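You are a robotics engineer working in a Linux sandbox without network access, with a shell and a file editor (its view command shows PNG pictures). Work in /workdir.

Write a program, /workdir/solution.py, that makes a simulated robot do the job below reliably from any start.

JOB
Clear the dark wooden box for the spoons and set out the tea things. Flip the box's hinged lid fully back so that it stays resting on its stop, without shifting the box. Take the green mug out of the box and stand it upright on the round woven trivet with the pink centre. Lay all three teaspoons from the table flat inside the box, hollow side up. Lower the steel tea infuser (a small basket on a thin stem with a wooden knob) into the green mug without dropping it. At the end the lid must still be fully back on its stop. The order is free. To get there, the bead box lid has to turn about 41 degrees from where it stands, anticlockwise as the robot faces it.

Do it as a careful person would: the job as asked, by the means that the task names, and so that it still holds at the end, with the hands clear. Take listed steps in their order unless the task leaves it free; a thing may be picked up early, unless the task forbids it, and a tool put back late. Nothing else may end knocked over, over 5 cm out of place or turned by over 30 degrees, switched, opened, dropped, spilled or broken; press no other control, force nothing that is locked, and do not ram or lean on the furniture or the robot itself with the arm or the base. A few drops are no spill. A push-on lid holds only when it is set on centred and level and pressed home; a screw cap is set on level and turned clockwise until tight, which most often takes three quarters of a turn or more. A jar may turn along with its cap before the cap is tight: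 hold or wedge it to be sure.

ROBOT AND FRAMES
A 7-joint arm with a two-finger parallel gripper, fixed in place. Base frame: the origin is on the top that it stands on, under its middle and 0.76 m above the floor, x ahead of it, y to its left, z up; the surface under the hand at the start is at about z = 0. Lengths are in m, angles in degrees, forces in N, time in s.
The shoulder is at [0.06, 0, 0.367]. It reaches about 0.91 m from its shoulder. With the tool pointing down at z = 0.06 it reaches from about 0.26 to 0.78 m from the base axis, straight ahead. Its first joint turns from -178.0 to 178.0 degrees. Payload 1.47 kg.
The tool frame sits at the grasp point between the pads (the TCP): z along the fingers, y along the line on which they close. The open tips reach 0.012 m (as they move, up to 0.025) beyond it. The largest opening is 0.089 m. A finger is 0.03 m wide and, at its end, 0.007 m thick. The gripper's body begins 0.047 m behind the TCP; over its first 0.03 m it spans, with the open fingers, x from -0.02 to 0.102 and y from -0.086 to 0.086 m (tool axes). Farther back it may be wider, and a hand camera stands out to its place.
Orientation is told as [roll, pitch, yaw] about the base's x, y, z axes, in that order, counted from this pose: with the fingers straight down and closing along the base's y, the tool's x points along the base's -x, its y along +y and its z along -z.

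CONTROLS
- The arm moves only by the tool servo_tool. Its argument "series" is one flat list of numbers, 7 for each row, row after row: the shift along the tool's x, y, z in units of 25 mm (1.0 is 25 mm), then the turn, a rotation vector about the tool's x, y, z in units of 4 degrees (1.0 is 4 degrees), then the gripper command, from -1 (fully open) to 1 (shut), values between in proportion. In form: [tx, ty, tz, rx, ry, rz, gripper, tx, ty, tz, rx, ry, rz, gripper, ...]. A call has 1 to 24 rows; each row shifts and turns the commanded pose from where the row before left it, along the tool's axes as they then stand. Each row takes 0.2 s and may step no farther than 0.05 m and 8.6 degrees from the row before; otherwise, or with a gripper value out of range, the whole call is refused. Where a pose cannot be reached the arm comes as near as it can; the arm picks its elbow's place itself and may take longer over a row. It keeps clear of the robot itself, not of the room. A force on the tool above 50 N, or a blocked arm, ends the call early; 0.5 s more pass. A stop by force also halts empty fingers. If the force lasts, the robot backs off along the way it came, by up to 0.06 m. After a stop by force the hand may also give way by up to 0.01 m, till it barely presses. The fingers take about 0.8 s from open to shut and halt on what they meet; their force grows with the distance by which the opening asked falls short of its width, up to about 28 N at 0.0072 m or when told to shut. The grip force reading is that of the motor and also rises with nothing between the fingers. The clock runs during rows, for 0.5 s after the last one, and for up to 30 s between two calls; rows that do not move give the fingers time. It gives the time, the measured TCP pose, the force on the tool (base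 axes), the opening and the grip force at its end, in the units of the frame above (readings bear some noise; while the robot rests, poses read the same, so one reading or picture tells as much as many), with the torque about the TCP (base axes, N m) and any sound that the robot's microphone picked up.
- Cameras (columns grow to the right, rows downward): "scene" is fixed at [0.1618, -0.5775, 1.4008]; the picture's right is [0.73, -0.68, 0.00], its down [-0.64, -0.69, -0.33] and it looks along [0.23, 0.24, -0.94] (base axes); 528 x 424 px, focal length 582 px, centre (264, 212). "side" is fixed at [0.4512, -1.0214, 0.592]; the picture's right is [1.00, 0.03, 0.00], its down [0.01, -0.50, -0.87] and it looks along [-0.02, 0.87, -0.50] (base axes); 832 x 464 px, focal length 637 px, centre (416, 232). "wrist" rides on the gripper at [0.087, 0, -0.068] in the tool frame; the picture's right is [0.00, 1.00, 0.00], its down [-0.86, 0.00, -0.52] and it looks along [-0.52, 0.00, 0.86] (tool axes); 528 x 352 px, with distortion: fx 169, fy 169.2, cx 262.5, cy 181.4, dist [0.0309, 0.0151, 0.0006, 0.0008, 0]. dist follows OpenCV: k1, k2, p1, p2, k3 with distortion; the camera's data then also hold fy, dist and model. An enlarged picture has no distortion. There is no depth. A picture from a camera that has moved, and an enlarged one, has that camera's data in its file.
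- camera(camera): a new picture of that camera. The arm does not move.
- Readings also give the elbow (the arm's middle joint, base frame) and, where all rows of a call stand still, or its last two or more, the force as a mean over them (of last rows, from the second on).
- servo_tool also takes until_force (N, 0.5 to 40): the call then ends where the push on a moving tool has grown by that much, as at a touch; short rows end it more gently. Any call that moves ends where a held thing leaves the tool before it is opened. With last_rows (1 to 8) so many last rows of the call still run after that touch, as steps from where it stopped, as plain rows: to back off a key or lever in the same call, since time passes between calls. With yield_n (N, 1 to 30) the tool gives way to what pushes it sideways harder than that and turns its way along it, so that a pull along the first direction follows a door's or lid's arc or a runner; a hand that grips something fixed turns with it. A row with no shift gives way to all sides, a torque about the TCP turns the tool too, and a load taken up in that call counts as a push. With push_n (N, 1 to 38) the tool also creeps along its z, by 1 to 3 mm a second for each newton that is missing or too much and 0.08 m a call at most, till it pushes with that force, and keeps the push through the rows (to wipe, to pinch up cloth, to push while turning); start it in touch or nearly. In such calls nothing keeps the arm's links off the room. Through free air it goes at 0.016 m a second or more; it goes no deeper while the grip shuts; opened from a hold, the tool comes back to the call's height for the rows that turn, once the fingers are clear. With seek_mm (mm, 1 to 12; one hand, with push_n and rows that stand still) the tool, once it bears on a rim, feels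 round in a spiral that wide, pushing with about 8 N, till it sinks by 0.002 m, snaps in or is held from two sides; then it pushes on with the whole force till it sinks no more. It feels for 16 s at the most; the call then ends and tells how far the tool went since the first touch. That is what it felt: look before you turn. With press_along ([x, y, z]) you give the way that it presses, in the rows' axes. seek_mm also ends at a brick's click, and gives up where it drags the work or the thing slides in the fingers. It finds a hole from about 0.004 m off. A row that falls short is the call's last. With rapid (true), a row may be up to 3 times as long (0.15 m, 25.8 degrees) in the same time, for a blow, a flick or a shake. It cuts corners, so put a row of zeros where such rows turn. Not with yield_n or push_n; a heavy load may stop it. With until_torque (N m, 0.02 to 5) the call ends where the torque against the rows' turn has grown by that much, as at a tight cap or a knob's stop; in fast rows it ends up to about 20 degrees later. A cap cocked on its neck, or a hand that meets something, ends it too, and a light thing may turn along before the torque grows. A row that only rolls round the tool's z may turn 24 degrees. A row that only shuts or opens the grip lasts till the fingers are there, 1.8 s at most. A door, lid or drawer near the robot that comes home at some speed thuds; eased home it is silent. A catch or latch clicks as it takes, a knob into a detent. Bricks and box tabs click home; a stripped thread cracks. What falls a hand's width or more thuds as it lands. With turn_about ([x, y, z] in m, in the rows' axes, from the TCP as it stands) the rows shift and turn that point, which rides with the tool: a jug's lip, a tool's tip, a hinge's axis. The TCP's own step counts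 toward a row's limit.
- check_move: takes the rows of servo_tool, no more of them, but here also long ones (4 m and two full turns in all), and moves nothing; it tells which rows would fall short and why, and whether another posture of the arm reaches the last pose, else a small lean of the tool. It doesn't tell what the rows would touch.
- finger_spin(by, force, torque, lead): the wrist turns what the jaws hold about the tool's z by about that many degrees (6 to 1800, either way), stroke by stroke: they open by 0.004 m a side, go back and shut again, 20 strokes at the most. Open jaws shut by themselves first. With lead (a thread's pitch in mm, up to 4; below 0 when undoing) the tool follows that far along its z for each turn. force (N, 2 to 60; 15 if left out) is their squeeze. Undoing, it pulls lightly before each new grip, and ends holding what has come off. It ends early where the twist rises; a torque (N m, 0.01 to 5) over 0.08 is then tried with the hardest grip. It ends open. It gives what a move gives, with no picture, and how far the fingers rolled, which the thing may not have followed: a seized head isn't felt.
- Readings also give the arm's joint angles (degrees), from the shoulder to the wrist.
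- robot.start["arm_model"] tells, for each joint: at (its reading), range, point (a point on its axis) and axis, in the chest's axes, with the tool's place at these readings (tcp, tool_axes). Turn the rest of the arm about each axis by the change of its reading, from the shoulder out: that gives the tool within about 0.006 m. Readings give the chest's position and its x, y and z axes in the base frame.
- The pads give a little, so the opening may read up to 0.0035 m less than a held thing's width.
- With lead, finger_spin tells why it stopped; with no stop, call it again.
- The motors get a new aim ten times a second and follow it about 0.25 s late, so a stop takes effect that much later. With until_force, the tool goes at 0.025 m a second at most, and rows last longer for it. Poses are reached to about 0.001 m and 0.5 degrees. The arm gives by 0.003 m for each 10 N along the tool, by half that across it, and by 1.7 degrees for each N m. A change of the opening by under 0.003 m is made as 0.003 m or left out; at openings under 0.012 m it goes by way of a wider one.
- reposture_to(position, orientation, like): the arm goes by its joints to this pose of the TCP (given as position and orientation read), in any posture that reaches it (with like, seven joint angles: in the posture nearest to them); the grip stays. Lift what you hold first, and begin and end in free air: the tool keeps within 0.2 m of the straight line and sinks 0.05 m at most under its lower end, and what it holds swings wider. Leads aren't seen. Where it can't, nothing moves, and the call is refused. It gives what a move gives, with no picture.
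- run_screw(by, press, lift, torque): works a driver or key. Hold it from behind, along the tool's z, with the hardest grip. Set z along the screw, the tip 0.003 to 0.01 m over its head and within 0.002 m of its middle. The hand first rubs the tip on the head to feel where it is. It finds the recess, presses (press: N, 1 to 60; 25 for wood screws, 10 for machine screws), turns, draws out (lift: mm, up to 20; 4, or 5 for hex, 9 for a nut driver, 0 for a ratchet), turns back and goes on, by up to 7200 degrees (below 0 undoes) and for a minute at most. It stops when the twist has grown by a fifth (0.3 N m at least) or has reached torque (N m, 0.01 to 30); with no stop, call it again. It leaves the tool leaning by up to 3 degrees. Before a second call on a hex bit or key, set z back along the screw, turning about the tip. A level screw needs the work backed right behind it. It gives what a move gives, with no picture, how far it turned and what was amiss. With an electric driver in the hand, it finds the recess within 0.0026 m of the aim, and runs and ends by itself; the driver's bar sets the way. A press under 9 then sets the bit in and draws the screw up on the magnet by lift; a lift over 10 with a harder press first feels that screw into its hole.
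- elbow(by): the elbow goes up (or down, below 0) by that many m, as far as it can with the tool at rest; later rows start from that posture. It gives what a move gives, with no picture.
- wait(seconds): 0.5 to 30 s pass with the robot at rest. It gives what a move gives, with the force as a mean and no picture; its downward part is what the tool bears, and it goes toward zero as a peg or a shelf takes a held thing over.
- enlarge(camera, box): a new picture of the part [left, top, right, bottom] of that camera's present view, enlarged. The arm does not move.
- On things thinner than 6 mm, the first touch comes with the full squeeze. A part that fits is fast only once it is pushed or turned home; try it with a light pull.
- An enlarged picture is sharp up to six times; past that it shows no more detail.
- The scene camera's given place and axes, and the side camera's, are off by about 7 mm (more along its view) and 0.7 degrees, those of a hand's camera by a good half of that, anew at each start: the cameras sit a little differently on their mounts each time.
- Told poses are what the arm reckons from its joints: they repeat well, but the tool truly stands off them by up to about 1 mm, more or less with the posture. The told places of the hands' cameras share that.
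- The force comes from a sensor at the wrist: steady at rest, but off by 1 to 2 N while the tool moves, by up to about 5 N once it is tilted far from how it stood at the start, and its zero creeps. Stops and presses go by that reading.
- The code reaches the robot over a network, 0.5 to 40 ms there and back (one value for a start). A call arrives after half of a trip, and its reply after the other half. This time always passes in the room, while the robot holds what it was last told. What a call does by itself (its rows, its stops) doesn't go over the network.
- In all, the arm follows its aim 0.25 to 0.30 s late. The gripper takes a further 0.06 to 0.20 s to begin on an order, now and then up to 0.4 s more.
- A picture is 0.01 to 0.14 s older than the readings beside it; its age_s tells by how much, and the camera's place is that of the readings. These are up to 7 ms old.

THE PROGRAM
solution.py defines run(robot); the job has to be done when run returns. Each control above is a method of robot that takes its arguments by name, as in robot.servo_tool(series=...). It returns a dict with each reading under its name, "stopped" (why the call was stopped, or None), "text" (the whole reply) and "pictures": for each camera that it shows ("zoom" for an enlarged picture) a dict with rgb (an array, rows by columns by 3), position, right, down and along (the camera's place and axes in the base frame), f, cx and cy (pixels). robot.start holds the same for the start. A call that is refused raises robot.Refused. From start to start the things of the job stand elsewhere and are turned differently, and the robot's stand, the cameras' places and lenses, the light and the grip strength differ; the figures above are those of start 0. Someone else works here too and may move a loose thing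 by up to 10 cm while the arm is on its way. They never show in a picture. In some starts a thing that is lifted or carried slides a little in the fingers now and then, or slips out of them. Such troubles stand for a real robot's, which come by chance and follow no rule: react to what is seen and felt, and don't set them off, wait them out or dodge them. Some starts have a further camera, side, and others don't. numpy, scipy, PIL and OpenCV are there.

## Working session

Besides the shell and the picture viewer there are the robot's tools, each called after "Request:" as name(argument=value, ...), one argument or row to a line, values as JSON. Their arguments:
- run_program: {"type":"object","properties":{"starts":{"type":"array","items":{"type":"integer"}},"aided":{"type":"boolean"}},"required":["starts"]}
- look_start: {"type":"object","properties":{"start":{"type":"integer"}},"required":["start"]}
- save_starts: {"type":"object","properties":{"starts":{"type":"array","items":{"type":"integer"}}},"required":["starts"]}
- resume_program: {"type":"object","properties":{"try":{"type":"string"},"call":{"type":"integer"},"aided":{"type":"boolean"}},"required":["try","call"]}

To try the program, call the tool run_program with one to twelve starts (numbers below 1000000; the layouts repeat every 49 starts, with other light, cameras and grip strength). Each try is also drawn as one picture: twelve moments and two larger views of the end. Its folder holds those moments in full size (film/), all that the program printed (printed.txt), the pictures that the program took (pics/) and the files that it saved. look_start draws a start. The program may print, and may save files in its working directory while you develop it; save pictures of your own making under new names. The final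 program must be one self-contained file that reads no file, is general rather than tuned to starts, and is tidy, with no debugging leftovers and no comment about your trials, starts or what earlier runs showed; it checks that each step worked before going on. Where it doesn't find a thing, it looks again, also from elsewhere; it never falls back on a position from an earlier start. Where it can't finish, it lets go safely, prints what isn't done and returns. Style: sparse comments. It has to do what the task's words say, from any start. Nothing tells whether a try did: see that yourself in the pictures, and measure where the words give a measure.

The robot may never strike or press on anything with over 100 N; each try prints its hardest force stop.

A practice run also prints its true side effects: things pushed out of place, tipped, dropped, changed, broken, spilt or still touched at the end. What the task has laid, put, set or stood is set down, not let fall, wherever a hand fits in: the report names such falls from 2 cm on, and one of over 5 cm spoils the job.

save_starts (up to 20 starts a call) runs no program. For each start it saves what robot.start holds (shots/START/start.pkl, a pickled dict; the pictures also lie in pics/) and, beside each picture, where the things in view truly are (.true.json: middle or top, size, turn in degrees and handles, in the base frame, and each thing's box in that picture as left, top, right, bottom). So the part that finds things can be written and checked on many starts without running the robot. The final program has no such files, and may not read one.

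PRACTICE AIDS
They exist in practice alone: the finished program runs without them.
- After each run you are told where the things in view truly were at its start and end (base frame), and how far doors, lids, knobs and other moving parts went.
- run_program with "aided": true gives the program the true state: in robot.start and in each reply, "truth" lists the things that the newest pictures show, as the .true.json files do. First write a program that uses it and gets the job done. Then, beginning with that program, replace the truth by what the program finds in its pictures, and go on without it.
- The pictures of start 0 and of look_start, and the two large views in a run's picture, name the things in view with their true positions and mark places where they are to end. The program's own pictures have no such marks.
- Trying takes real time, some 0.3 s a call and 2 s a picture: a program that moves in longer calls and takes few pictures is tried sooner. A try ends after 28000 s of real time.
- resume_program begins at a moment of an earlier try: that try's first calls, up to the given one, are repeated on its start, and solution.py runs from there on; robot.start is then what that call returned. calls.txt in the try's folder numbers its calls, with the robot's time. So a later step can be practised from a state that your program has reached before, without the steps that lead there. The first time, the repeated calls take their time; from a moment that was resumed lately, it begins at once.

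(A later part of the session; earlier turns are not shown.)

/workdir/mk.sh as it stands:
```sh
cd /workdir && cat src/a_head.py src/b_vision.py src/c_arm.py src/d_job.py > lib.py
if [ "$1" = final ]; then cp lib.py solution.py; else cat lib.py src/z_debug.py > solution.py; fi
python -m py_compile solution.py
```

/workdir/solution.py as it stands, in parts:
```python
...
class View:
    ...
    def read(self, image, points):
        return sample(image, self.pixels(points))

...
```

Request:
run_program(
  starts=[149,171],
  aided=true,
)

```text
start 149: the program ran to its end; ended at 392 s after 266 calls; force stops 0; side effects: none; picture: runs/027_start149/film.png
truly, at the start (base frame, m): bead box lid middle [0.7, 0.105, 0.124], turned to 58.6 degrees (shut 0.0, open 100.0); mug middle [0.698, 0.075, 0.054], turned 0.0 degrees; round weaving middle [0.437, 0.336, 0.021], turned 0.0 degrees; teaspoon middle [0.3, -0.035, 0.007], turned 167.0 degrees; bead box top [0.7, 0.07, 0.006], turned 0.0 degrees; teaspoon middle [0.503, -0.073, 0.007], turned -17.0 degrees; teaspoon middle [0.428, 0.183, 0.007], turned -172.0 degrees; filled tea infuser middle [0.793, 0.309, 0.07], turned 91.0 degrees; tea bag tag middle [0.302, 0.418, 0.063], turned to 1.2 degrees (shut -35.0, open 35.0); cream mug middle [0.332, 0.444, 0.061], turned 0.0 degrees; long speckled yarn middle [0.311, 0.286, 0.006]; short speckled yarn middle [0.323, 0.284, 0.005]; thick speckled yarn middle [0.304, 0.26, 0.007]; charcoal yarn middle [0.309, 0.277, 0.004]; slate yarn middle [0.309, 0.271, 0.003]; blue-grey yarn middle [0.284, 0.286, 0.005]
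truly, at the end (base frame, m): bead box lid middle [0.7, 0.159, 0.132], turned to 100.0 degrees (shut 0.0, open 100.0); mug middle [0.455, 0.348, 0.07], turned 6.0 degrees; round weaving middle [0.437, 0.337, 0.019], turned 0.0 degrees; teaspoon middle [0.679, 0.038, 0.013], turned 179.0 degrees; bead box top [0.7, 0.07, 0.006], turned 0.0 degrees; teaspoon middle [0.724, 0.062, 0.013], turned -1.0 degrees; teaspoon middle [0.68, 0.088, 0.013], turned 180.0 degrees; filled tea infuser middle [0.434, 0.342, 0.099], turned 49.0 degrees; bead box middle [0.7, 0.07, 0.028], turned 0.0 degrees; count key middle [0.81, 0.189, 0.02], slid to -0.0 (shut 0.0, open 0.003); row counter middle [0.81, 0.205, 0.01], turned 0.0 degrees; red clear key middle [0.825, 0.223, 0.02], slid to -0.0 (shut 0.0, open 0.003); ten-centimetre embroidery hoop middle [0.545, 0.312, 0.005], turned 159.0 degrees; ten-centimetre embroidery hoop outer ring middle [0.546, 0.316, 0.005], turned 159.0 degrees; smallest embroidery hoop middle [0.648, 0.344, 0.014], turned 100.0 degrees; smallest embroidery hoop outer ring middle [0.652, 0.345, 0.014], turned 100.0 degrees
truly, parts that move: bead box lid turns from 0 (shut) to 100 (open) degrees: 58.6 at the start, 58.6 to 100 on the way, 100 at the end; tea bag tag turns from -35 (shut) to 35 (open) degrees: 1.2 at the start, -0.3 to 1.2 on the way, -0.3 at the end; smallest embroidery hoop screw turns from 0 (shut) to 360 (open) degrees: 0 at the start, 0 to 0 on the way, 0 at the end; ten-centimetre embroidery hoop screw turns from 0 (shut) to 360 (open) degrees: 0 at the start, 0 to 0 on the way, 0 at the end; count key slides from 0 (shut) to 3 (open) mm: -0 at the start, -0 to -0 on the way, -0 at the end; red clear key slides from 0 (shut) to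 3 (open) mm: -0 at the start, -0 to -0 on the way, -0 at the end
stand the mug on the trivet: the thing slipped out of the fingers
lay spoon 1 in the box: the thing slipped out of the fingers
lower the infuser into the mug: the thing slipped out of the fingers
All done.
clock 392.5 real 641 cpu 36

start 171: the program ran to its end; ended at 408 s after 265 calls; force stops 0; side effects: none; picture: runs/027_start171/film.png
truly, at the start (base frame, m): bead box lid middle [0.498, -0.35, 0.124], turned to 58.6 degrees (shut 0.0, open 100.0); mug middle [0.476, -0.37, 0.054], turned -45.0 degrees; round weaving middle [0.476, -0.001, 0.021], turned -45.0 degrees; teaspoon middle [0.337, -0.479, 0.007], turned 124.0 degrees; bead box top [0.474, -0.374, 0.006], turned -45.0 degrees; teaspoon middle [0.082, -0.222, 0.007], turned 110.0 degrees; teaspoon middle [0.255, -0.066, 0.007], turned 177.0 degrees; filled tea infuser middle [0.8, -0.128, 0.07], turned -77.0 degrees; coral yarn ball middle [0.623, -0.025, 0.056], turned -45.0 degrees; ten-centimetre embroidery hoop middle [0.535, -0.094, 0.005], turned 114.0 degrees; ten-centimetre embroidery hoop outer ring middle [0.539, -0.092, 0.005], turned 114.0 degrees; cream mug middle [0.477, 0.15, 0.061], turned -45.0 degrees; tea bag tag middle [0.438, 0.153, 0.063], turned to 1.2 degrees (shut -35.0, open 35.0); short speckled yarn middle [0.358, 0.044, 0.005]; long speckled yarn middle [0.351, 0.053, 0.006]; amber jar candle middle [0.605, 0.08, 0.044], turned -56.0 degrees
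truly, at the end (base frame, m): bead box lid middle [0.537, -0.311, 0.132], turned to 100.0 degrees (shut 0.0, open 100.0); mug middle [0.497, -0.005, 0.07], turned -44.0 degrees; round weaving middle [0.476, 0.0, 0.019], turned -45.0 degrees; teaspoon middle [0.436, -0.385, 0.013], turned 135.0 degrees; bead box top [0.474, -0.374, 0.006], turned -45.0 degrees; teaspoon middle [0.471, -0.347, 0.013], turned 135.0 degrees; teaspoon middle [0.486, -0.397, 0.013], turned 134.0 degrees; filled tea infuser middle [0.484, 0.006, 0.1], turned -125.0 degrees; bead box middle [0.474, -0.374, 0.027], turned -45.0 degrees; row counter middle [0.647, -0.357, 0.01], turned -45.0 degrees; ten-centimetre embroidery hoop middle [0.535, -0.094, 0.005], turned 114.0 degrees; ten-centimetre embroidery hoop outer ring middle [0.539, -0.092, 0.005], turned 114.0 degrees; smallest embroidery hoop middle [0.631, -0.144, 0.014], turned 55.0 degrees; smallest embroidery hoop outer ring middle [0.635, -0.146, 0.014], turned 55.0 degrees; plain bamboo ring middle [0.631, -0.141, 0.005], turned -45.0 degrees; smallest embroidery hoop screw middle [0.675, -0.166, 0.014], turned to 0.0 degrees (shut 0.0, open 360.0)
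truly, parts that move: bead box lid turns from 0 (shut) to 100 (open) degrees: 58.6 at the start, 58.6 to 100 on the way, 100 at the end; tea bag tag turns from -35 (shut) to 35 (open) degrees: 1.2 at the start, 0.6 to 1.2 on the way, 0.6 at the end; count key slides from 0 (shut) to 3 (open) mm: -0 at the start, -0 to -0 on the way, -0 at the end; red clear key slides from 0 (shut) to 3 (open) mm: -0 at the start, -0 to -0 on the way, -0 at the end; smallest embroidery hoop screw turns from 0 (shut) to 360 (open) degrees: 0 at the start, 0 to 0 on the way, 0 at the end; ten-centimetre embroidery hoop screw turns from 0 (shut) to 360 (open) degrees: 0 at the start, 0 to 0 on the way, 0 at the end; pattern book cover turns from 0 (shut) to 175 (open) degrees: -0 at the start, -0 to -0 on the way, -0 at the end; small spray bottle trigger turns from 0 (shut) to 20 (open) degrees: -0 at the start, -0 to -0 on the way, -0 at the end
stand the mug on the trivet: the thing slipped out of the fingers
lay spoon 1 in the box: the thing slipped out of the fingers
lower the infuser into the mug: the thing slipped out of the fingers
All done.
clock 407.7 real 658 cpu 46
```

```bash
cd /workdir && sh mk.sh final && wc -l solution.py && grep -n "#" solution.py | grep -v "# ---" ; awk 'length>120' solution.py; grep -n "open(\|pickle\|truth\|print(" solution.py; python - <<'E'
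import ast,re
src=open('/workdir/solution.py').read(); t=ast.parse(src)
names=[n.name for n in ast.walk(t) if isinstance(n,(ast.FunctionDef,ast.ClassDef))]
for n in t.body:
    if isinstance(n,ast.Assign):
        names+=[x.id for x in ast.walk(n.targets[0]) if isinstance(x,ast.Name)]
    if isinstance(n,(ast.Import,ast.ImportFrom)): names+=[a.asname or a.name for a in n.names]
print('unused:',[n for n in set(names) if len(re.findall(r'\b'+n+r'\b',src))<2])
print([ (s,s%49) for s in (265,269,290,286,279,280,266,250,278,293,245,259)])
E
cp solution.py final_028.py; md5sum solution.py
```

```text
1408 solution.py
13:# Sizes in m, angles in degrees. The box's x runs along its hinge, which is on its +y side.
244:        # Edge directions as doubled angles, so that light-to-dark and dark-to-light count alike.
657:        # Low and close to the base the wrist is bent backward; it needs the elbow up to unbend the right way.
722:# Places for the spoons across the box: y, and the hand's lean away from the wall.
1013:            # The handle lies low, so narrow the fingers round it and bring their tips down to the table.
1205:        # A hand that leans sideways may turn the handle on edge; it falls back when laid aside at that lean.
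1332:        # A leaning hand comes in sideways, since straight ahead its wrist would pass through full stretch.
783:    def lid_is_open(self):
1104:        if not self.lid_is_open():
1359:        if not self.lid_is_open():
1375:        goals = {'the lid is not on its stop': self.lid_is_open(), 'the mug is not on the trivet': self.mug_is_set(),
1384:            print(f'{name}: {trouble}')
1408:    print('Not done: ' + '; '.join(job.not_done()) if job.not_done() else 'All done.')
unused: ['run']
[(265, 20), (269, 24), (290, 45), (286, 41), (279, 34), (280, 35), (266, 21), (250, 5), (278, 33), (293, 48), (245, 0), (259, 14)]
e4f3527fa0d3232320c228df5d1f6690  solution.py
```

Request:
run_program(
  starts=[265,269,290,286,279,280,266,250,278,293,245,259],
)

```text
start 265: the program ran to its end; ended at 326 s after 204 calls; force stops 0; side effects: none; picture: runs/028_start265/film.png
truly, at the start (base frame, m): bead box lid middle [0.498, -0.35, 0.124], turned to 58.6 degrees (shut 0.0, open 100.0); mug middle [0.476, -0.37, 0.054], turned -45.0 degrees; round weaving middle [0.476, -0.001, 0.021], turned -45.0 degrees; teaspoon middle [0.12, -0.206, 0.007], turned 116.0 degrees; bead box top [0.474, -0.374, 0.006], turned -45.0 degrees; teaspoon middle [0.262, -0.38, 0.007], turned -171.0 degrees; teaspoon middle [0.369, -0.15, 0.007], turned -52.0 degrees; filled tea infuser middle [0.752, -0.314, 0.07], turned 63.0 degrees; tea bag tag middle [0.438, 0.153, 0.063], turned to 1.2 degrees (shut -35.0, open 35.0); short speckled yarn middle [0.358, 0.044, 0.005]; thick speckled yarn middle [0.328, 0.039, 0.007]; coral yarn ball middle [0.623, -0.025, 0.056], turned -45.0 degrees; long speckled yarn middle [0.351, 0.053, 0.006]; ten-centimetre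 embroidery hoop middle [0.535, -0.094, 0.005], turned 114.0 degrees; ten-centimetre embroidery hoop outer ring middle [0.539, -0.092, 0.005], turned 114.0 degrees; slate yarn middle [0.34, 0.044, 0.003]
truly, at the end (base frame, m): bead box lid middle [0.537, -0.311, 0.132], turned to 100.0 degrees (shut 0.0, open 100.0); mug middle [0.497, -0.004, 0.07], turned -43.0 degrees; round weaving middle [0.478, 0.002, 0.019], turned -46.0 degrees; teaspoon middle [0.435, -0.385, 0.013], turned 137.0 degrees; bead box top [0.474, -0.374, 0.006], turned -45.0 degrees; teaspoon middle [0.471, -0.347, 0.013], turned 135.0 degrees; teaspoon middle [0.484, -0.396, 0.013], turned -45.0 degrees; filled tea infuser middle [0.483, 0.009, 0.099], turned 28.0 degrees; bead box middle [0.474, -0.374, 0.028], turned -45.0 degrees; count key middle [0.636, -0.368, 0.02], slid to -0.0 (shut 0.0, open 0.003); row counter middle [0.647, -0.357, 0.01], turned -45.0 degrees; ten-centimetre embroidery hoop middle [0.535, -0.093, 0.005], turned 114.0 degrees; ten-centimetre embroidery hoop outer ring middle [0.539, -0.091, 0.005], turned 114.0 degrees; smallest embroidery hoop middle [0.631, -0.144, 0.014], turned 55.0 degrees; smallest embroidery hoop outer ring middle [0.635, -0.146, 0.014], turned 55.0 degrees; plain bamboo ring middle [0.631, -0.141, 0.005], turned -45.0 degrees
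truly, parts that move: bead box lid turns from 0 (shut) to 100 (open) degrees: 58.6 at the start, 58.6 to 100 on the way, 100 at the end; tea bag tag turns from -35 (shut) to 35 (open) degrees: 1.2 at the start, 0.1 to 1.2 on the way, 0.1 at the end; count key slides from 0 (shut) to 3 (open) mm: -0 at the start, -0 to -0 on the way, -0 at the end; red clear key slides from 0 (shut) to 3 (open) mm: -0 at the start, -0 to -0 on the way, -0 at the end; smallest embroidery hoop screw turns from 0 (shut) to 360 (open) degrees: 0 at the start, 0 to 0 on the way, 0 at the end; ten-centimetre embroidery hoop screw turns from 0 (shut) to 360 (open) degrees: 0 at the start, 0 to 0 on the way, 0 at the end; pattern book cover turns from 0 (shut) to 175 (open) degrees: -0 at the start, -0 to -0 on the way, -0 at the end; small spray bottle trigger turns from 0 (shut) to 20 (open) degrees: -0 at the start, -0 to -0 on the way, -0 at the end
lay spoon 1 in the box: the grip missed
All done.

start 269: the program ran to its end; ended at 298 s after 187 calls; force stops 0; side effects: none; picture: runs/028_start269/film.png
truly, at the start (base frame, m): bead box lid middle [0.498, -0.35, 0.124], turned to 58.6 degrees (shut 0.0, open 100.0); mug middle [0.476, -0.37, 0.054], turned -45.0 degrees; round weaving middle [0.476, -0.001, 0.021], turned -45.0 degrees; teaspoon middle [0.337, -0.479, 0.007], turned 124.0 degrees; bead box top [0.474, -0.374, 0.006], turned -45.0 degrees; teaspoon middle [0.082, -0.222, 0.007], turned 110.0 degrees; teaspoon middle [0.255, -0.066, 0.007], turned 177.0 degrees; filled tea infuser middle [0.8, -0.128, 0.07], turned -77.0 degrees; tea bag tag middle [0.438, 0.153, 0.063], turned to 1.2 degrees (shut -35.0, open 35.0); cream mug middle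 [0.477, 0.15, 0.061], turned -45.0 degrees; coral yarn ball middle [0.623, -0.025, 0.056], turned -45.0 degrees; short speckled yarn middle [0.358, 0.044, 0.005]; long speckled yarn middle [0.351, 0.053, 0.006]; thick speckled yarn middle [0.328, 0.039, 0.007]; charcoal yarn middle [0.343, 0.048, 0.004]; slate yarn middle [0.34, 0.044, 0.003]
truly, at the end (base frame, m): bead box lid middle [0.537, -0.311, 0.132], turned to 100.0 degrees (shut 0.0, open 100.0); mug middle [0.493, -0.007, 0.07], turned -44.0 degrees; round weaving middle [0.477, 0.0, 0.019], turned -46.0 degrees; teaspoon middle [0.482, -0.417, 0.013], turned 158.0 degrees; bead box top [0.474, -0.374, 0.006], turned -45.0 degrees; teaspoon middle [0.472, -0.349, 0.013], turned 135.0 degrees; teaspoon middle [0.45, -0.368, 0.013], turned 135.0 degrees; filled tea infuser middle [0.481, 0.006, 0.099], turned -126.0 degrees; bead box middle [0.474, -0.374, 0.028], turned -45.0 degrees; count key middle [0.636, -0.368, 0.02], slid to -0.0 (shut 0.0, open 0.003); row counter middle [0.647, -0.357, 0.01], turned -45.0 degrees; ten-centimetre embroidery hoop middle [0.535, -0.094, 0.005], turned 114.0 degrees; ten-centimetre embroidery hoop outer ring middle [0.539, -0.092, 0.005], turned 114.0 degrees; smallest embroidery hoop middle [0.631, -0.144, 0.014], turned 55.0 degrees; smallest embroidery hoop outer ring middle [0.635, -0.146, 0.014], turned 55.0 degrees; plain bamboo ring middle [0.631, -0.141, 0.005], turned -45.0 degrees
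truly, parts that move: bead box lid turns from 0 (shut) to 100 (open) degrees: 58.6 at the start, 58.6 to 100 on the way, 100 at the end; tea bag tag turns from -35 (shut) to 35 (open) degrees: 1.2 at the start, 0.1 to 1.2 on the way, 0.1 at the end; count key slides from 0 (shut) to 3 (open) mm: -0 at the start, -0 to -0 on the way, -0 at the end; red clear key slides from 0 (shut) to 3 (open) mm: -0 at the start, -0 to -0 on the way, -0 at the end; smallest embroidery hoop screw turns from 0 (shut) to 360 (open) degrees: 0 at the start, 0 to 0 on the way, 0 at the end; ten-centimetre embroidery hoop screw turns from 0 (shut) to 360 (open) degrees: 0 at the start, 0 to 0 on the way, 0 at the end; pattern book cover turns from 0 (shut) to 175 (open) degrees: -0 at the start, -0 to -0 on the way, -0 at the end; small spray bottle trigger turns from 0 (shut) to 20 (open) degrees: -0 at the start, -0 to -0 on the way, -0 at the end
All done.

start 290: the program ran to its end; ended at 354 s after 222 calls; force stops 0; side effects: none; picture: runs/028_start290/film.png
truly, at the start (base frame, m): bead box lid middle [0.7, 0.105, 0.124], turned to 58.6 degrees (shut 0.0, open 100.0); mug middle [0.698, 0.075, 0.054], turned 0.0 degrees; round weaving middle [0.437, 0.336, 0.021], turned 0.0 degrees; teaspoon middle [0.47, -0.078, 0.007], turned -21.0 degrees; bead box top [0.7, 0.07, 0.006], turned 0.0 degrees; teaspoon middle [0.231, 0.114, 0.007], turned -19.0 degrees; teaspoon middle [0.452, 0.175, 0.007], turned 29.0 degrees; filled tea infuser middle [0.692, 0.25, 0.07], turned 69.0 degrees; tea bag tag middle [0.302, 0.418, 0.063], turned to 1.2 degrees (shut -35.0, open 35.0); cream mug middle [0.332, 0.444, 0.061], turned 0.0 degrees; coral yarn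 ball middle [0.558, 0.422, 0.056], turned 0.0 degrees; amber jar candle middle [0.471, 0.484, 0.044], turned -11.0 degrees; fringed mug rug middle [0.354, 0.431, 0.005], turned 41.0 degrees; short speckled yarn middle [0.323, 0.284, 0.005]; long speckled yarn middle [0.311, 0.286, 0.006]; charcoal yarn middle [0.309, 0.277, 0.004]
truly, at the end (base frame, m): bead box lid middle [0.7, 0.159, 0.132], turned to 100.0 degrees (shut 0.0, open 100.0); mug middle [0.457, 0.343, 0.07], turned 0.0 degrees; round weaving middle [0.437, 0.337, 0.019], turned -1.0 degrees; teaspoon middle [0.723, 0.037, 0.013], turned 0.0 degrees; bead box top [0.7, 0.07, 0.006], turned 0.0 degrees; teaspoon middle [0.68, 0.062, 0.013], turned 0.0 degrees; teaspoon middle [0.723, 0.088, 0.013], turned 0.0 degrees; filled tea infuser middle [0.437, 0.344, 0.1], turned 90.0 degrees; bead box middle [0.7, 0.07, 0.028], turned 0.0 degrees; count key middle [0.81, 0.189, 0.02], slid to -0.0 (shut 0.0, open 0.003); row counter middle [0.81, 0.205, 0.01], turned 0.0 degrees; red clear key middle [0.825, 0.223, 0.02], slid to -0.0 (shut 0.0, open 0.003); ten-centimetre embroidery hoop middle [0.545, 0.312, 0.005], turned 159.0 degrees; ten-centimetre embroidery hoop outer ring middle [0.546, 0.316, 0.005], turned 159.0 degrees; smallest embroidery hoop middle [0.648, 0.344, 0.014], turned 100.0 degrees; smallest embroidery hoop outer ring middle [0.652, 0.345, 0.014], turned 100.0 degrees
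truly, parts that move: bead box lid turns from 0 (shut) to 100 (open) degrees: 58.6 at the start, 58.6 to 100 on the way, 100 at the end; tea bag tag turns from -35 (shut) to 35 (open) degrees: 1.2 at the start, -0.3 to 1.2 on the way, -0.3 at the end; count key slides from 0 (shut) to 3 (open) mm: -0 at the start, -0 to -0 on the way, -0 at the end; smallest embroidery hoop screw turns from 0 (shut) to 360 (open) degrees: 0 at the start, 0 to 0 on the way, 0 at the end; ten-centimetre embroidery hoop screw turns from 0 (shut) to 360 (open) degrees: 0 at the start, 0 to 0 on the way, 0 at the end; red clear key slides from 0 (shut) to 3 (open) mm: -0 at the start, -0 to -0 on the way, -0 at the end
lay spoon 3 in the box: the arm fell short of its aim
All done.

start 286: the program ran to its end; ended at 351 s after 221 calls; force stops 0; side effects: none; picture: runs/028_start286/film.png
truly, at the start (base frame, m): bead box lid middle [0.7, 0.105, 0.124], turned to 58.6 degrees (shut 0.0, open 100.0); mug middle [0.698, 0.075, 0.054], turned 0.0 degrees; round weaving middle [0.437, 0.336, 0.021], turned 0.0 degrees; teaspoon middle [0.52, -0.074, 0.007], turned 22.0 degrees; bead box top [0.7, 0.07, 0.006], turned 0.0 degrees; teaspoon middle [0.227, 0.002, 0.007], turned -133.0 degrees; teaspoon middle [0.563, 0.185, 0.007], turned -3.0 degrees; filled tea infuser middle [0.748, 0.302, 0.07], turned -137.0 degrees; thick speckled yarn middle [0.304, 0.26, 0.007]
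truly, at the end (base frame, m): bead box lid middle [0.7, 0.159, 0.132], turned to 100.0 degrees (shut 0.0, open 100.0); mug middle [0.457, 0.344, 0.07], turned 1.0 degrees; round weaving middle [0.437, 0.337, 0.019], turned 0.0 degrees; teaspoon middle [0.724, 0.088, 0.013], turned -1.0 degrees; bead box top [0.7, 0.07, 0.006], turned 0.0 degrees; teaspoon middle [0.682, 0.062, 0.013], turned 179.0 degrees; teaspoon middle [0.724, 0.036, 0.013], turned -2.0 degrees; filled tea infuser middle [0.437, 0.344, 0.099], turned -178.0 degrees; bead box middle [0.7, 0.07, 0.028], turned 0.0 degrees; count key middle [0.81, 0.189, 0.02], slid to -0.0 (shut 0.0, open 0.003); row counter middle [0.81, 0.205, 0.01], turned 0.0 degrees; red clear key middle [0.825, 0.223, 0.02], slid to -0.0 (shut 0.0, open 0.003); ten-centimetre embroidery hoop middle [0.545, 0.312, 0.005], turned 159.0 degrees; ten-centimetre embroidery hoop outer ring middle [0.546, 0.316, 0.005], turned 159.0 degrees; smallest embroidery hoop middle [0.648, 0.344, 0.014], turned 100.0 degrees; smallest embroidery hoop outer ring middle [0.652, 0.345, 0.014], turned 100.0 degrees
truly, parts that move: bead box lid turns from 0 (shut) to 100 (open) degrees: 58.6 at the start, 58.6 to 100 on the way, 100 at the end; tea bag tag turns from -35 (shut) to 35 (open) degrees: 1.2 at the start, -1.2 to 1.2 on the way, -0.1 at the end; count key slides from 0 (shut) to 3 (open) mm: -0 at the start, -0 to -0 on the way, -0 at the end; smallest embroidery hoop screw turns from 0 (shut) to 360 (open) degrees: 0 at the start, 0 to 0 on the way, 0 at the end; ten-centimetre embroidery hoop screw turns from 0 (shut) to 360 (open) degrees: 0 at the start, 0 to 0 on the way, 0 at the end; red clear key slides from 0 (shut) to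 3 (open) mm: -0 at the start, -0 to -0 on the way, -0 at the end
All done.

start 279: the program ran to its end; ended at 383 s after 244 calls; force stops 0; side effects: none; picture: runs/028_start279/film.png
truly, at the start (base frame, m): bead box lid middle [0.7, 0.105, 0.124], turned to 58.6 degrees (shut 0.0, open 100.0); mug middle [0.698, 0.075, 0.054], turned 0.0 degrees; round weaving middle [0.437, 0.336, 0.021], turned 0.0 degrees; teaspoon middle [0.266, -0.057, 0.007], turned -161.0 degrees; bead box top [0.7, 0.07, 0.006], turned 0.0 degrees; teaspoon middle [0.212, 0.067, 0.007], turned -84.0 degrees; teaspoon middle [0.455, 0.139, 0.007], turned 114.0 degrees; filled tea infuser middle [0.68, 0.217, 0.07], turned -26.0 degrees; thick speckled yarn middle [0.304, 0.26, 0.007]; slate yarn middle [0.309, 0.271, 0.003]; charcoal yarn middle [0.309, 0.277, 0.004]; short speckled yarn middle [0.323, 0.284, 0.005]; long speckled yarn middle [0.311, 0.286, 0.006]
truly, at the end (base frame, m): bead box lid middle [0.7, 0.159, 0.132], turned to 100.0 degrees (shut 0.0, open 100.0); mug middle [0.454, 0.342, 0.07], turned 0.0 degrees; round weaving middle [0.437, 0.336, 0.019], turned 0.0 degrees; teaspoon middle [0.722, 0.062, 0.013], turned 180.0 degrees; bead box top [0.7, 0.07, 0.006], turned 0.0 degrees; teaspoon middle [0.723, 0.036, 0.013], turned 1.0 degrees; teaspoon middle [0.68, 0.086, 0.013], turned -180.0 degrees; filled tea infuser middle [0.435, 0.342, 0.099], turned -3.0 degrees; bead box middle [0.7, 0.07, 0.028], turned 0.0 degrees; count key middle [0.81, 0.189, 0.02], slid to -0.0 (shut 0.0, open 0.003); row counter middle [0.81, 0.205, 0.01], turned 0.0 degrees; red clear key middle [0.825, 0.223, 0.02], slid to -0.0 (shut 0.0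, open 0.003); ten-centimetre embroidery hoop middle [0.545, 0.312, 0.005], turned 159.0 degrees; ten-centimetre embroidery hoop outer ring middle [0.546, 0.316, 0.005], turned 159.0 degrees; smallest embroidery hoop middle [0.648, 0.344, 0.014], turned 100.0 degrees; smallest embroidery hoop outer ring middle [0.652, 0.345, 0.014], turned 100.0 degrees
truly, parts that move: bead box lid turns from 0 (shut) to 100 (open) degrees: 58.6 at the start, 58.6 to 100 on the way, 100 at the end; tea bag tag turns from -35 (shut) to 35 (open) degrees: 1.2 at the start, 0 to 1.2 on the way, 0 at the end; count key slides from 0 (shut) to 3 (open) mm: -0 at the start, -0 to -0 on the way, -0 at the end; smallest embroidery hoop screw turns from 0 (shut) to 360 (open) degrees: 0 at the start, 0 to 0 on the way, 0 at the end; ten-centimetre embroidery hoop screw turns from 0 (shut) to 360 (open) degrees: 0 at the start, 0 to 0 on the way, 0 at the end; red clear key slides from 0 (shut) to 3 (open) mm: -0 at the start, -0 to -0 on the way, -0 at the end
All done.

start 280: the program ran to its end; ended at 358 s after 226 calls; force stops 0; side effects: none; picture: runs/028_start280/film.png
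truly, at the start (base frame, m): bead box lid middle [0.7, 0.105, 0.124], turned to 58.6 degrees (shut 0.0, open 100.0); mug middle [0.698, 0.075, 0.054], turned 0.0 degrees; round weaving middle [0.437, 0.336, 0.021], turned 0.0 degrees; teaspoon middle [0.368, 0.051, 0.007], turned -172.0 degrees; bead box top [0.7, 0.07, 0.006], turned 0.0 degrees; teaspoon middle [0.193, 0.098, 0.007], turned -59.0 degrees; teaspoon middle [0.448, 0.206, 0.007], turned 179.0 degrees; filled tea infuser middle [0.774, 0.44, 0.07], turned 120.0 degrees
truly, at the end (base frame, m): bead box lid middle [0.7, 0.159, 0.132], turned to 100.0 degrees (shut 0.0, open 100.0); mug middle [0.454, 0.343, 0.07], turned 1.0 degrees; round weaving middle [0.437, 0.337, 0.019], turned 0.0 degrees; teaspoon middle [0.678, 0.037, 0.013], turned -180.0 degrees; bead box top [0.7, 0.07, 0.006], turned 0.0 degrees; teaspoon middle [0.724, 0.088, 0.013], turned 0.0 degrees; teaspoon middle [0.722, 0.062, 0.013], turned -180.0 degrees; filled tea infuser middle [0.434, 0.342, 0.099], turned 72.0 degrees; bead box middle [0.7, 0.07, 0.028], turned 0.0 degrees; count key middle [0.81, 0.189, 0.02], slid to -0.0 (shut 0.0, open 0.003); row counter middle [0.81, 0.205, 0.01], turned 0.0 degrees; red clear key middle [0.825, 0.223, 0.02], slid to -0.0 (shut 0.0, open 0.003); ten-centimetre embroidery hoop middle [0.545, 0.312, 0.005], turned 159.0 degrees; ten-centimetre embroidery hoop outer ring middle [0.547, 0.316, 0.005], turned 159.0 degrees; smallest embroidery hoop middle [0.648, 0.344, 0.014], turned 100.0 degrees; smallest embroidery hoop outer ring middle [0.652, 0.345, 0.014], turned 100.0 degrees
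truly, parts that move: bead box lid turns from 0 (shut) to 100 (open) degrees: 58.6 at the start, 58.6 to 100 on the way, 100 at the end; tea bag tag turns from -35 (shut) to 35 (open) degrees: 1.2 at the start, 0 to 1.2 on the way, 0 at the end; smallest embroidery hoop screw turns from 0 (shut) to 360 (open) degrees: 0 at the start, 0 to 0 on the way, 0 at the end; ten-centimetre embroidery hoop screw turns from 0 (shut) to 360 (open) degrees: 0 at the start, 0 to 0 on the way, 0 at the end; count key slides from 0 (shut) to 3 (open) mm: -0 at the start, -0 to -0 on the way, -0 at the end; red clear key slides from 0 (shut) to 3 (open) mm: -0 at the start, -0 to -0 on the way, -0 at the end
All done.

start 266: the program ran to its end; ended at 349 s after 222 calls; force stops 0; side effects: none; picture: runs/028_start266/film.png
truly, at the start (base frame, m): bead box lid middle [0.65, 0.105, 0.124], turned to 58.6 degrees (shut 0.0, open 100.0); mug middle [0.648, 0.075, 0.054], turned 0.0 degrees; round weaving middle [0.387, 0.336, 0.021], turned 0.0 degrees; teaspoon middle [0.333, 0.07, 0.007], turned 26.0 degrees; bead box top [0.65, 0.07, 0.006], turned 0.0 degrees; teaspoon middle [0.294, -0.07, 0.007], turned 118.0 degrees; teaspoon middle [0.599, 0.173, 0.007], turned -176.0 degrees; filled tea infuser middle [0.807, 0.317, 0.07], turned -139.0 degrees; bead box middle [0.65, 0.07, 0.028], turned 0.0 degrees; ten-centimetre embroidery hoop middle [0.495, 0.312, 0.005], turned 159.0 degrees; ten-centimetre embroidery hoop outer ring middle [0.496, 0.316, 0.005], turned 159.0 degrees; tapestry needle middle [0.263, 0.215, 0.001], turned -90.0 degrees; thick speckled yarn middle [0.254, 0.26, 0.007]; short speckled yarn middle [0.273, 0.284, 0.005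]; smallest embroidery hoop middle [0.598, 0.344, 0.014], turned 100.0 degrees; slate yarn middle [0.259, 0.271, 0.003]
truly, at the end (base frame, m): bead box lid middle [0.65, 0.159, 0.132], turned to 100.0 degrees (shut 0.0, open 100.0); mug middle [0.408, 0.341, 0.07], turned 1.0 degrees; round weaving middle [0.387, 0.336, 0.019], turned 0.0 degrees; teaspoon middle [0.674, 0.061, 0.013], turned 0.0 degrees; bead box top [0.65, 0.07, 0.006], turned 0.0 degrees; teaspoon middle [0.631, 0.086, 0.013], turned -180.0 degrees; teaspoon middle [0.628, 0.036, 0.013], turned -180.0 degrees; filled tea infuser middle [0.388, 0.34, 0.099], turned -176.0 degrees; bead box middle [0.65, 0.07, 0.028], turned 0.0 degrees; count key middle [0.76, 0.189, 0.02], slid to -0.0 (shut 0.0, open 0.003); row counter middle [0.76, 0.205, 0.01], turned 0.0 degrees; red clear key middle [0.775, 0.223, 0.02], slid to -0.0 (shut 0.0, open 0.003); ten-centimetre embroidery hoop middle [0.495, 0.312, 0.005], turned 159.0 degrees; ten-centimetre embroidery hoop outer ring middle [0.496, 0.316, 0.005], turned 159.0 degrees; smallest embroidery hoop middle [0.598, 0.344, 0.014], turned 100.0 degrees; smallest embroidery hoop outer ring middle [0.602, 0.345, 0.014], turned 100.0 degrees
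truly, parts that move: bead box lid turns from 0 (shut) to 100 (open) degrees: 58.6 at the start, 58.6 to 100 on the way, 100 at the end; tea bag tag turns from -35 (shut) to 35 (open) degrees: 1.2 at the start, -0.2 to 1.2 on the way, -0.2 at the end; count key slides from 0 (shut) to 3 (open) mm: -0 at the start, -0 to -0 on the way, -0 at the end; red clear key slides from 0 (shut) to 3 (open) mm: -0 at the start, -0 to -0 on the way, -0 at the end; smallest embroidery hoop screw turns from 0 (shut) to 360 (open) degrees: 0 at the start, 0 to 0 on the way, 0 at the end; ten-centimetre embroidery hoop screw turns from 0 (shut) to 360 (open) degrees: 0 at the start, 0 to 0 on the way, 0 at the end
All done.

start 250: the program ran to its end; ended at 431 s after 275 calls; force stops 0; side effects: none; picture: runs/028_start250/film.png
truly, at the start (base frame, m): bead box lid middle [0.7, 0.105, 0.124], turned to 58.6 degrees (shut 0.0, open 100.0); mug middle [0.698, 0.075, 0.054], turned 0.0 degrees; round weaving middle [0.437, 0.336, 0.021], turned 0.0 degrees; teaspoon middle [0.374, 0.06, 0.007], turned -143.0 degrees; teaspoon middle [0.423, -0.089, 0.007], turned 21.0 degrees; teaspoon middle [0.572, 0.186, 0.007], turned 5.0 degrees; filled tea infuser middle [0.758, 0.295, 0.07], turned -101.0 degrees
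truly, at the end (base frame, m): bead box lid middle [0.7, 0.159, 0.132], turned to 100.0 degrees (shut 0.0, open 100.0); mug middle [0.457, 0.34, 0.07], turned 1.0 degrees; round weaving middle [0.438, 0.336, 0.019], turned 0.0 degrees; teaspoon middle [0.68, 0.036, 0.013], turned 180.0 degrees; bead box top [0.7, 0.07, 0.006], turned 0.0 degrees; teaspoon middle [0.724, 0.087, 0.013], turned 0.0 degrees; teaspoon middle [0.591, 0.235, 0.007], turned 10.0 degrees; filled tea infuser middle [0.437, 0.34, 0.1], turned -142.0 degrees; bead box middle [0.7, 0.07, 0.028], turned 0.0 degrees; count key middle [0.81, 0.189, 0.02], slid to -0.0 (shut 0.0, open 0.003); row counter middle [0.81, 0.205, 0.01], turned 0.0 degrees; red clear key middle [0.825, 0.223, 0.02], slid to -0.0 (shut 0.0, open 0.003); ten-centimetre embroidery hoop middle [0.545, 0.312, 0.005], turned 159.0 degrees; ten-centimetre embroidery hoop outer ring middle [0.546, 0.316, 0.005], turned 159.0 degrees; smallest embroidery hoop middle [0.648, 0.344, 0.014], turned 100.0 degrees; smallest embroidery hoop outer ring middle [0.652, 0.345, 0.014], turned 100.0 degrees
truly, parts that move: bead box lid turns from 0 (shut) to 100 (open) degrees: 58.6 at the start, 58.6 to 100 on the way, 100 at the end; tea bag tag turns from -35 (shut) to 35 (open) degrees: 1.2 at the start, -0.2 to 1.2 on the way, -0.2 at the end; smallest embroidery hoop screw turns from 0 (shut) to 360 (open) degrees: 0 at the start, 0 to 0 on the way, 0 at the end; ten-centimetre embroidery hoop screw turns from 0 (shut) to 360 (open) degrees: 0 at the start, 0 to 0 on the way, 0 at the end; count key slides from 0 (shut) to 3 (open) mm: -0 at the start, -0 to -0 on the way, -0 at the end; red clear key slides from 0 (shut) to 3 (open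) mm: -0 at the start, -0 to -0 on the way, -0 at the end
lay spoon 1 in the box: there is no clear way
lay spoon 1 in the box: there is no clear way
lay spoon 1 in the box: there is no clear way
lay spoon 2 in the box: the grip missed
lay spoon 3 in the box: there is no clear way
lay spoon 3 in the box: there is no clear way
lay spoon 3 in the box: there is no clear way
lay spoon 3 in the box: there is no clear way
lay spoon 3 in the box: there is no clear way
Not done: only 2 spoons are in the box

start 278: the program ran to its end; ended at 574 s after 375 calls; force stops 0; side effects: none; picture: runs/028_start278/film.png
truly, at the start (base frame, m): bead box lid middle [0.7, 0.105, 0.124], turned to 58.6 degrees (shut 0.0, open 100.0); mug middle [0.698, 0.075, 0.054], turned 0.0 degrees; round weaving middle [0.437, 0.336, 0.021], turned 0.0 degrees; teaspoon middle [0.403, 0.109, 0.007], turned -123.0 degrees; bead box top [0.7, 0.07, 0.006], turned 0.0 degrees; teaspoon middle [0.393, -0.072, 0.007], turned 134.0 degrees; teaspoon middle [0.59, 0.174, 0.007], turned 6.0 degrees; filled tea infuser middle [0.699, 0.209, 0.07], turned -91.0 degrees
truly, at the end (base frame, m): bead box lid middle [0.7, 0.159, 0.132], turned to 100.0 degrees (shut 0.0, open 100.0); mug middle [0.457, 0.342, 0.07], turned 1.0 degrees; round weaving middle [0.438, 0.337, 0.019], turned -1.0 degrees; teaspoon middle [0.722, 0.062, 0.013], turned -179.0 degrees; bead box top [0.7, 0.07, 0.006], turned 0.0 degrees; teaspoon middle [0.682, 0.088, 0.013], turned -180.0 degrees; teaspoon middle [0.723, 0.038, 0.013], turned 0.0 degrees; filled tea infuser middle [0.439, 0.342, 0.099], turned -67.0 degrees; bead box middle [0.7, 0.07, 0.028], turned 0.0 degrees; count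 key middle [0.81, 0.189, 0.02], slid to -0.0 (shut 0.0, open 0.003); row counter middle [0.81, 0.205, 0.01], turned 0.0 degrees; ten-centimetre embroidery hoop middle [0.545, 0.312, 0.005], turned 159.0 degrees; ten-centimetre embroidery hoop outer ring middle [0.547, 0.316, 0.005], turned 159.0 degrees; smallest embroidery hoop middle [0.648, 0.344, 0.014], turned 100.0 degrees; smallest embroidery hoop outer ring middle [0.652, 0.345, 0.014], turned 100.0 degrees; plain bamboo ring middle [0.646, 0.346, 0.005], turned 0.0 degrees
truly, parts that move: bead box lid turns from 0 (shut) to 100 (open) degrees: 58.6 at the start, 58.6 to 100 on the way, 100 at the end; tea bag tag turns from -35 (shut) to 35 (open) degrees: 1.2 at the start, 0.1 to 1.2 on the way, 0.1 at the end; count key slides from 0 (shut) to 3 (open) mm: -0 at the start, -0 to -0 on the way, -0 at the end; smallest embroidery hoop screw turns from 0 (shut) to 360 (open) degrees: 0 at the start, 0 to 0 on the way, 0 at the end; ten-centimetre embroidery hoop screw turns from 0 (shut) to 360 (open) degrees: 0 at the start, 0 to 0 on the way, 0 at the end; red clear key slides from 0 (shut) to 3 (open) mm: -0 at the start, -0 to -0 on the way, -0 at the end
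All done.

start 293: the program ran to its end; ended at 338 s after 222 calls; force stops 0; side effects: none; picture: runs/028_start293/film.png
truly, at the start (base frame, m): bead box lid middle [0.7, 0.105, 0.124], turned to 58.6 degrees (shut 0.0, open 100.0); mug middle [0.698, 0.075, 0.054], turned 0.0 degrees; round weaving middle [0.437, 0.336, 0.021], turned 0.0 degrees; teaspoon middle [0.474, -0.075, 0.007], turned -179.0 degrees; bead box top [0.7, 0.07, 0.006], turned 0.0 degrees; teaspoon middle [0.248, -0.048, 0.007], turned 34.0 degrees; teaspoon middle [0.624, 0.198, 0.007], turned 178.0 degrees; filled tea infuser middle [0.747, 0.451, 0.07], turned 6.0 degrees; thick speckled yarn middle [0.304, 0.26, 0.007]; slate yarn middle [0.309, 0.271, 0.003]; charcoal yarn middle [0.309, 0.277, 0.004]; short speckled yarn middle [0.323, 0.284, 0.005]; long speckled yarn middle [0.311, 0.286, 0.006]; blue-grey yarn middle [0.284, 0.286, 0.005]; tea bag tag middle [0.302, 0.418, 0.063], turned to 1.2 degrees (shut -35.0, open 35.0); cream mug middle [0.332, 0.444, 0.061], turned 0.0 degrees
truly, at the end (base frame, m): bead box lid middle [0.7, 0.159, 0.132], turned to 100.0 degrees (shut 0.0, open 100.0); mug middle [0.458, 0.342, 0.071], turned 0.0 degrees; round weaving middle [0.438, 0.337, 0.019], turned -1.0 degrees; teaspoon middle [0.677, 0.088, 0.013], turned 179.0 degrees; bead box top [0.7, 0.07, 0.006], turned 0.0 degrees; teaspoon middle [0.722, 0.062, 0.013], turned 0.0 degrees; teaspoon middle [0.679, 0.037, 0.013], turned -180.0 degrees; filled tea infuser middle [0.44, 0.342, 0.1], turned -46.0 degrees; bead box middle [0.7, 0.07, 0.028], turned 0.0 degrees; row counter middle [0.81, 0.205, 0.01], turned 0.0 degrees; ten-centimetre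 embroidery hoop middle [0.545, 0.312, 0.005], turned 159.0 degrees; ten-centimetre embroidery hoop outer ring middle [0.547, 0.316, 0.005], turned 159.0 degrees; smallest embroidery hoop middle [0.648, 0.344, 0.014], turned 100.0 degrees; smallest embroidery hoop outer ring middle [0.652, 0.345, 0.014], turned 100.0 degrees; plain bamboo ring middle [0.646, 0.346, 0.005], turned 0.0 degrees; smallest embroidery hoop screw middle [0.695, 0.359, 0.014], turned to 0.0 degrees (shut 0.0, open 360.0)
truly, parts that move: bead box lid turns from 0 (shut) to 100 (open) degrees: 58.6 at the start, 58.6 to 100 on the way, 100 at the end; tea bag tag turns from -35 (shut) to 35 (open) degrees: 1.2 at the start, 1.2 to 2.3 on the way, 2.3 at the end; smallest embroidery hoop screw turns from 0 (shut) to 360 (open) degrees: 0 at the start, 0 to 0 on the way, 0 at the end; ten-centimetre embroidery hoop screw turns from 0 (shut) to 360 (open) degrees: 0 at the start, 0 to 0 on the way, 0 at the end; count key slides from 0 (shut) to 3 (open) mm: -0 at the start, -0 to -0 on the way, -0 at the end; red clear key slides from 0 (shut) to 3 (open) mm: -0 at the start, -0 to -0 on the way, -0 at the end
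All done.

start 245: the program ran to its end; ended at 295 s after 186 calls; force stops 0; side effects: none; picture: runs/028_start245/film.png
truly, at the start (base frame, m): bead box lid middle [0.569, -0.421, 0.124], turned to 58.6 degrees (shut 0.0, open 100.0); mug middle [0.547, -0.44, 0.054], turned -45.0 degrees; round weaving middle [0.547, -0.071, 0.021], turned -45.0 degrees; teaspoon middle [0.291, -0.358, 0.007], turned -74.0 degrees; bead box top [0.545, -0.445, 0.006], turned -45.0 degrees; teaspoon middle [0.156, -0.254, 0.007], turned 80.0 degrees; teaspoon middle [0.31, -0.16, 0.007], turned 137.0 degrees; filled tea infuser middle [0.82, -0.261, 0.07], turned -59.0 degrees; tea bag tag middle [0.509, 0.082, 0.063], turned to 1.2 degrees (shut -35.0, open 35.0); cream mug middle [0.548, 0.079, 0.061], turned -45.0 degrees; long speckled yarn middle [0.422, -0.018, 0.006]; blue-grey yarn middle [0.403, 0.001, 0.005]; fringed mug rug middle [0.555, 0.055, 0.005], turned -4.0 degrees; short speckled yarn middle [0.429, -0.027, 0.005]; charcoal yarn middle [0.414, -0.022, 0.004]; thick speckled yarn middle [0.399, -0.031, 0.007]
truly, at the end (base frame, m): bead box lid middle [0.608, -0.382, 0.132], turned to 100.0 degrees (shut 0.0, open 100.0); mug middle [0.567, -0.077, 0.07], turned -44.0 degrees; round weaving middle [0.548, -0.071, 0.019], turned -46.0 degrees; teaspoon middle [0.557, -0.468, 0.013], turned -46.0 degrees; bead box top [0.545, -0.445, 0.006], turned -45.0 degrees; teaspoon middle [0.505, -0.453, 0.013], turned 135.0 degrees; teaspoon middle [0.541, -0.417, 0.013], turned 135.0 degrees; filled tea infuser middle [0.553, -0.062, 0.099], turned -108.0 degrees; bead box middle [0.545, -0.445, 0.028], turned -45.0 degrees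; count key middle [0.707, -0.439, 0.02], slid to -0.0 (shut 0.0, open 0.003); row counter middle [0.718, -0.428, 0.01], turned -45.0 degrees; red clear key middle [0.741, -0.425, 0.02], slid to -0.0 (shut 0.0, open 0.003); ten-centimetre embroidery hoop middle [0.606, -0.165, 0.005], turned 114.0 degrees; ten-centimetre embroidery hoop outer ring middle [0.61, -0.163, 0.005], turned 114.0 degrees; smallest embroidery hoop middle [0.702, -0.214, 0.014], turned 55.0 degrees; smallest embroidery hoop outer ring middle [0.705, -0.217, 0.014], turned 55.0 degrees
truly, parts that move: bead box lid turns from 0 (shut) to 100 (open) degrees: 58.6 at the start, 58.6 to 100 on the way, 100 at the end; tea bag tag turns from -35 (shut) to 35 (open) degrees: 1.2 at the start, 0 to 1.2 on the way, 0 at the end; warmer power key slides from 0 (shut) to 2 (open) mm: -0 at the start, -0 to -0 on the way, -0 at the end; smallest embroidery hoop screw turns from 0 (shut) to 360 (open) degrees: 0 at the start, 0 to 0 on the way, 0 at the end; ten-centimetre embroidery hoop screw turns from 0 (shut) to 360 (open) degrees: 0 at the start, 0 to 0 on the way, 0 at the end; pattern book cover turns from 0 (shut) to 175 (open) degrees: -0 at the start, -0 to -0 on the way, -0 at the end; small spray bottle trigger turns from 0 (shut) to 20 (open) degrees: -0 at the start, -0 to -0 on the way, -0 at the end; count key slides from 0 (shut) to 3 (open) mm: -0 at the start, -0 to -0 on the way, -0 at the end
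All done.

start 259: the program ran to its end; ended at 379 s after 248 calls; force stops 0; side effects: none; picture: runs/028_start259/film.png
truly, at the start (base frame, m): bead box lid middle [0.569, -0.421, 0.124], turned to 58.6 degrees (shut 0.0, open 100.0); mug middle [0.547, -0.44, 0.054], turned -45.0 degrees; round weaving middle [0.547, -0.071, 0.021], turned -45.0 degrees; teaspoon middle [0.449, -0.546, 0.007], turned 127.0 degrees; teaspoon middle [0.193, -0.131, 0.007], turned -21.0 degrees; teaspoon middle [0.284, -0.194, 0.007], turned 53.0 degrees; filled tea infuser middle [0.826, -0.244, 0.07], turned -94.0 degrees
truly, at the end (base frame, m): bead box lid middle [0.608, -0.382, 0.132], turned to 100.0 degrees (shut 0.0, open 100.0); mug middle [0.567, -0.077, 0.07], turned -44.0 degrees; round weaving middle [0.547, -0.071, 0.019], turned -45.0 degrees; teaspoon middle [0.505, -0.452, 0.013], turned 136.0 degrees; bead box top [0.545, -0.445, 0.006], turned -45.0 degrees; teaspoon middle [0.553, -0.466, 0.013], turned -46.0 degrees; teaspoon middle [0.543, -0.419, 0.013], turned 135.0 degrees; filled tea infuser middle [0.551, -0.063, 0.1], turned -143.0 degrees; bead box middle [0.545, -0.445, 0.028], turned -45.0 degrees; count key middle [0.707, -0.439, 0.02], slid to -0.0 (shut 0.0, open 0.003); row counter middle [0.718, -0.428, 0.01], turned -45.0 degrees; ten-centimetre embroidery hoop middle [0.606, -0.165, 0.005], turned 114.0 degrees; ten-centimetre embroidery hoop outer ring middle [0.61, -0.163, 0.005], turned 114.0 degrees; smallest embroidery hoop middle [0.702, -0.214, 0.014], turned 55.0 degrees; smallest embroidery hoop outer ring middle [0.705, -0.217, 0.014], turned 55.0 degrees; plain bamboo ring middle [0.702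, -0.211, 0.005], turned -45.0 degrees
truly, parts that move: bead box lid turns from 0 (shut) to 100 (open) degrees: 58.6 at the start, 58.6 to 100 on the way, 100 at the end; warmer power key slides from 0 (shut) to 2 (open) mm: -0 at the start, -0 to -0 on the way, -0 at the end; tea bag tag turns from -35 (shut) to 35 (open) degrees: 1.2 at the start, 1 to 1.2 on the way, 1 at the end; ten-centimetre embroidery hoop screw turns from 0 (shut) to 360 (open) degrees: 0 at the start, 0 to 0 on the way, 0 at the end; count key slides from 0 (shut) to 3 (open) mm: -0 at the start, -0 to -0 on the way, -0 at the end; smallest embroidery hoop screw turns from 0 (shut) to 360 (open) degrees: 0 at the start, 0 to 0 on the way, 0 at the end; pattern book cover turns from 0 (shut) to 175 (open) degrees: -0 at the start, -0 to -0 on the way, -0 at the end; small spray bottle trigger turns from 0 (shut) to 20 (open) degrees: -0 at the start, -0 to -0 on the way, -0 at the end
lay spoon 1 in the box: the grip missed
lay spoon 3 in the box: the arm fell short of its aim
All done.
```

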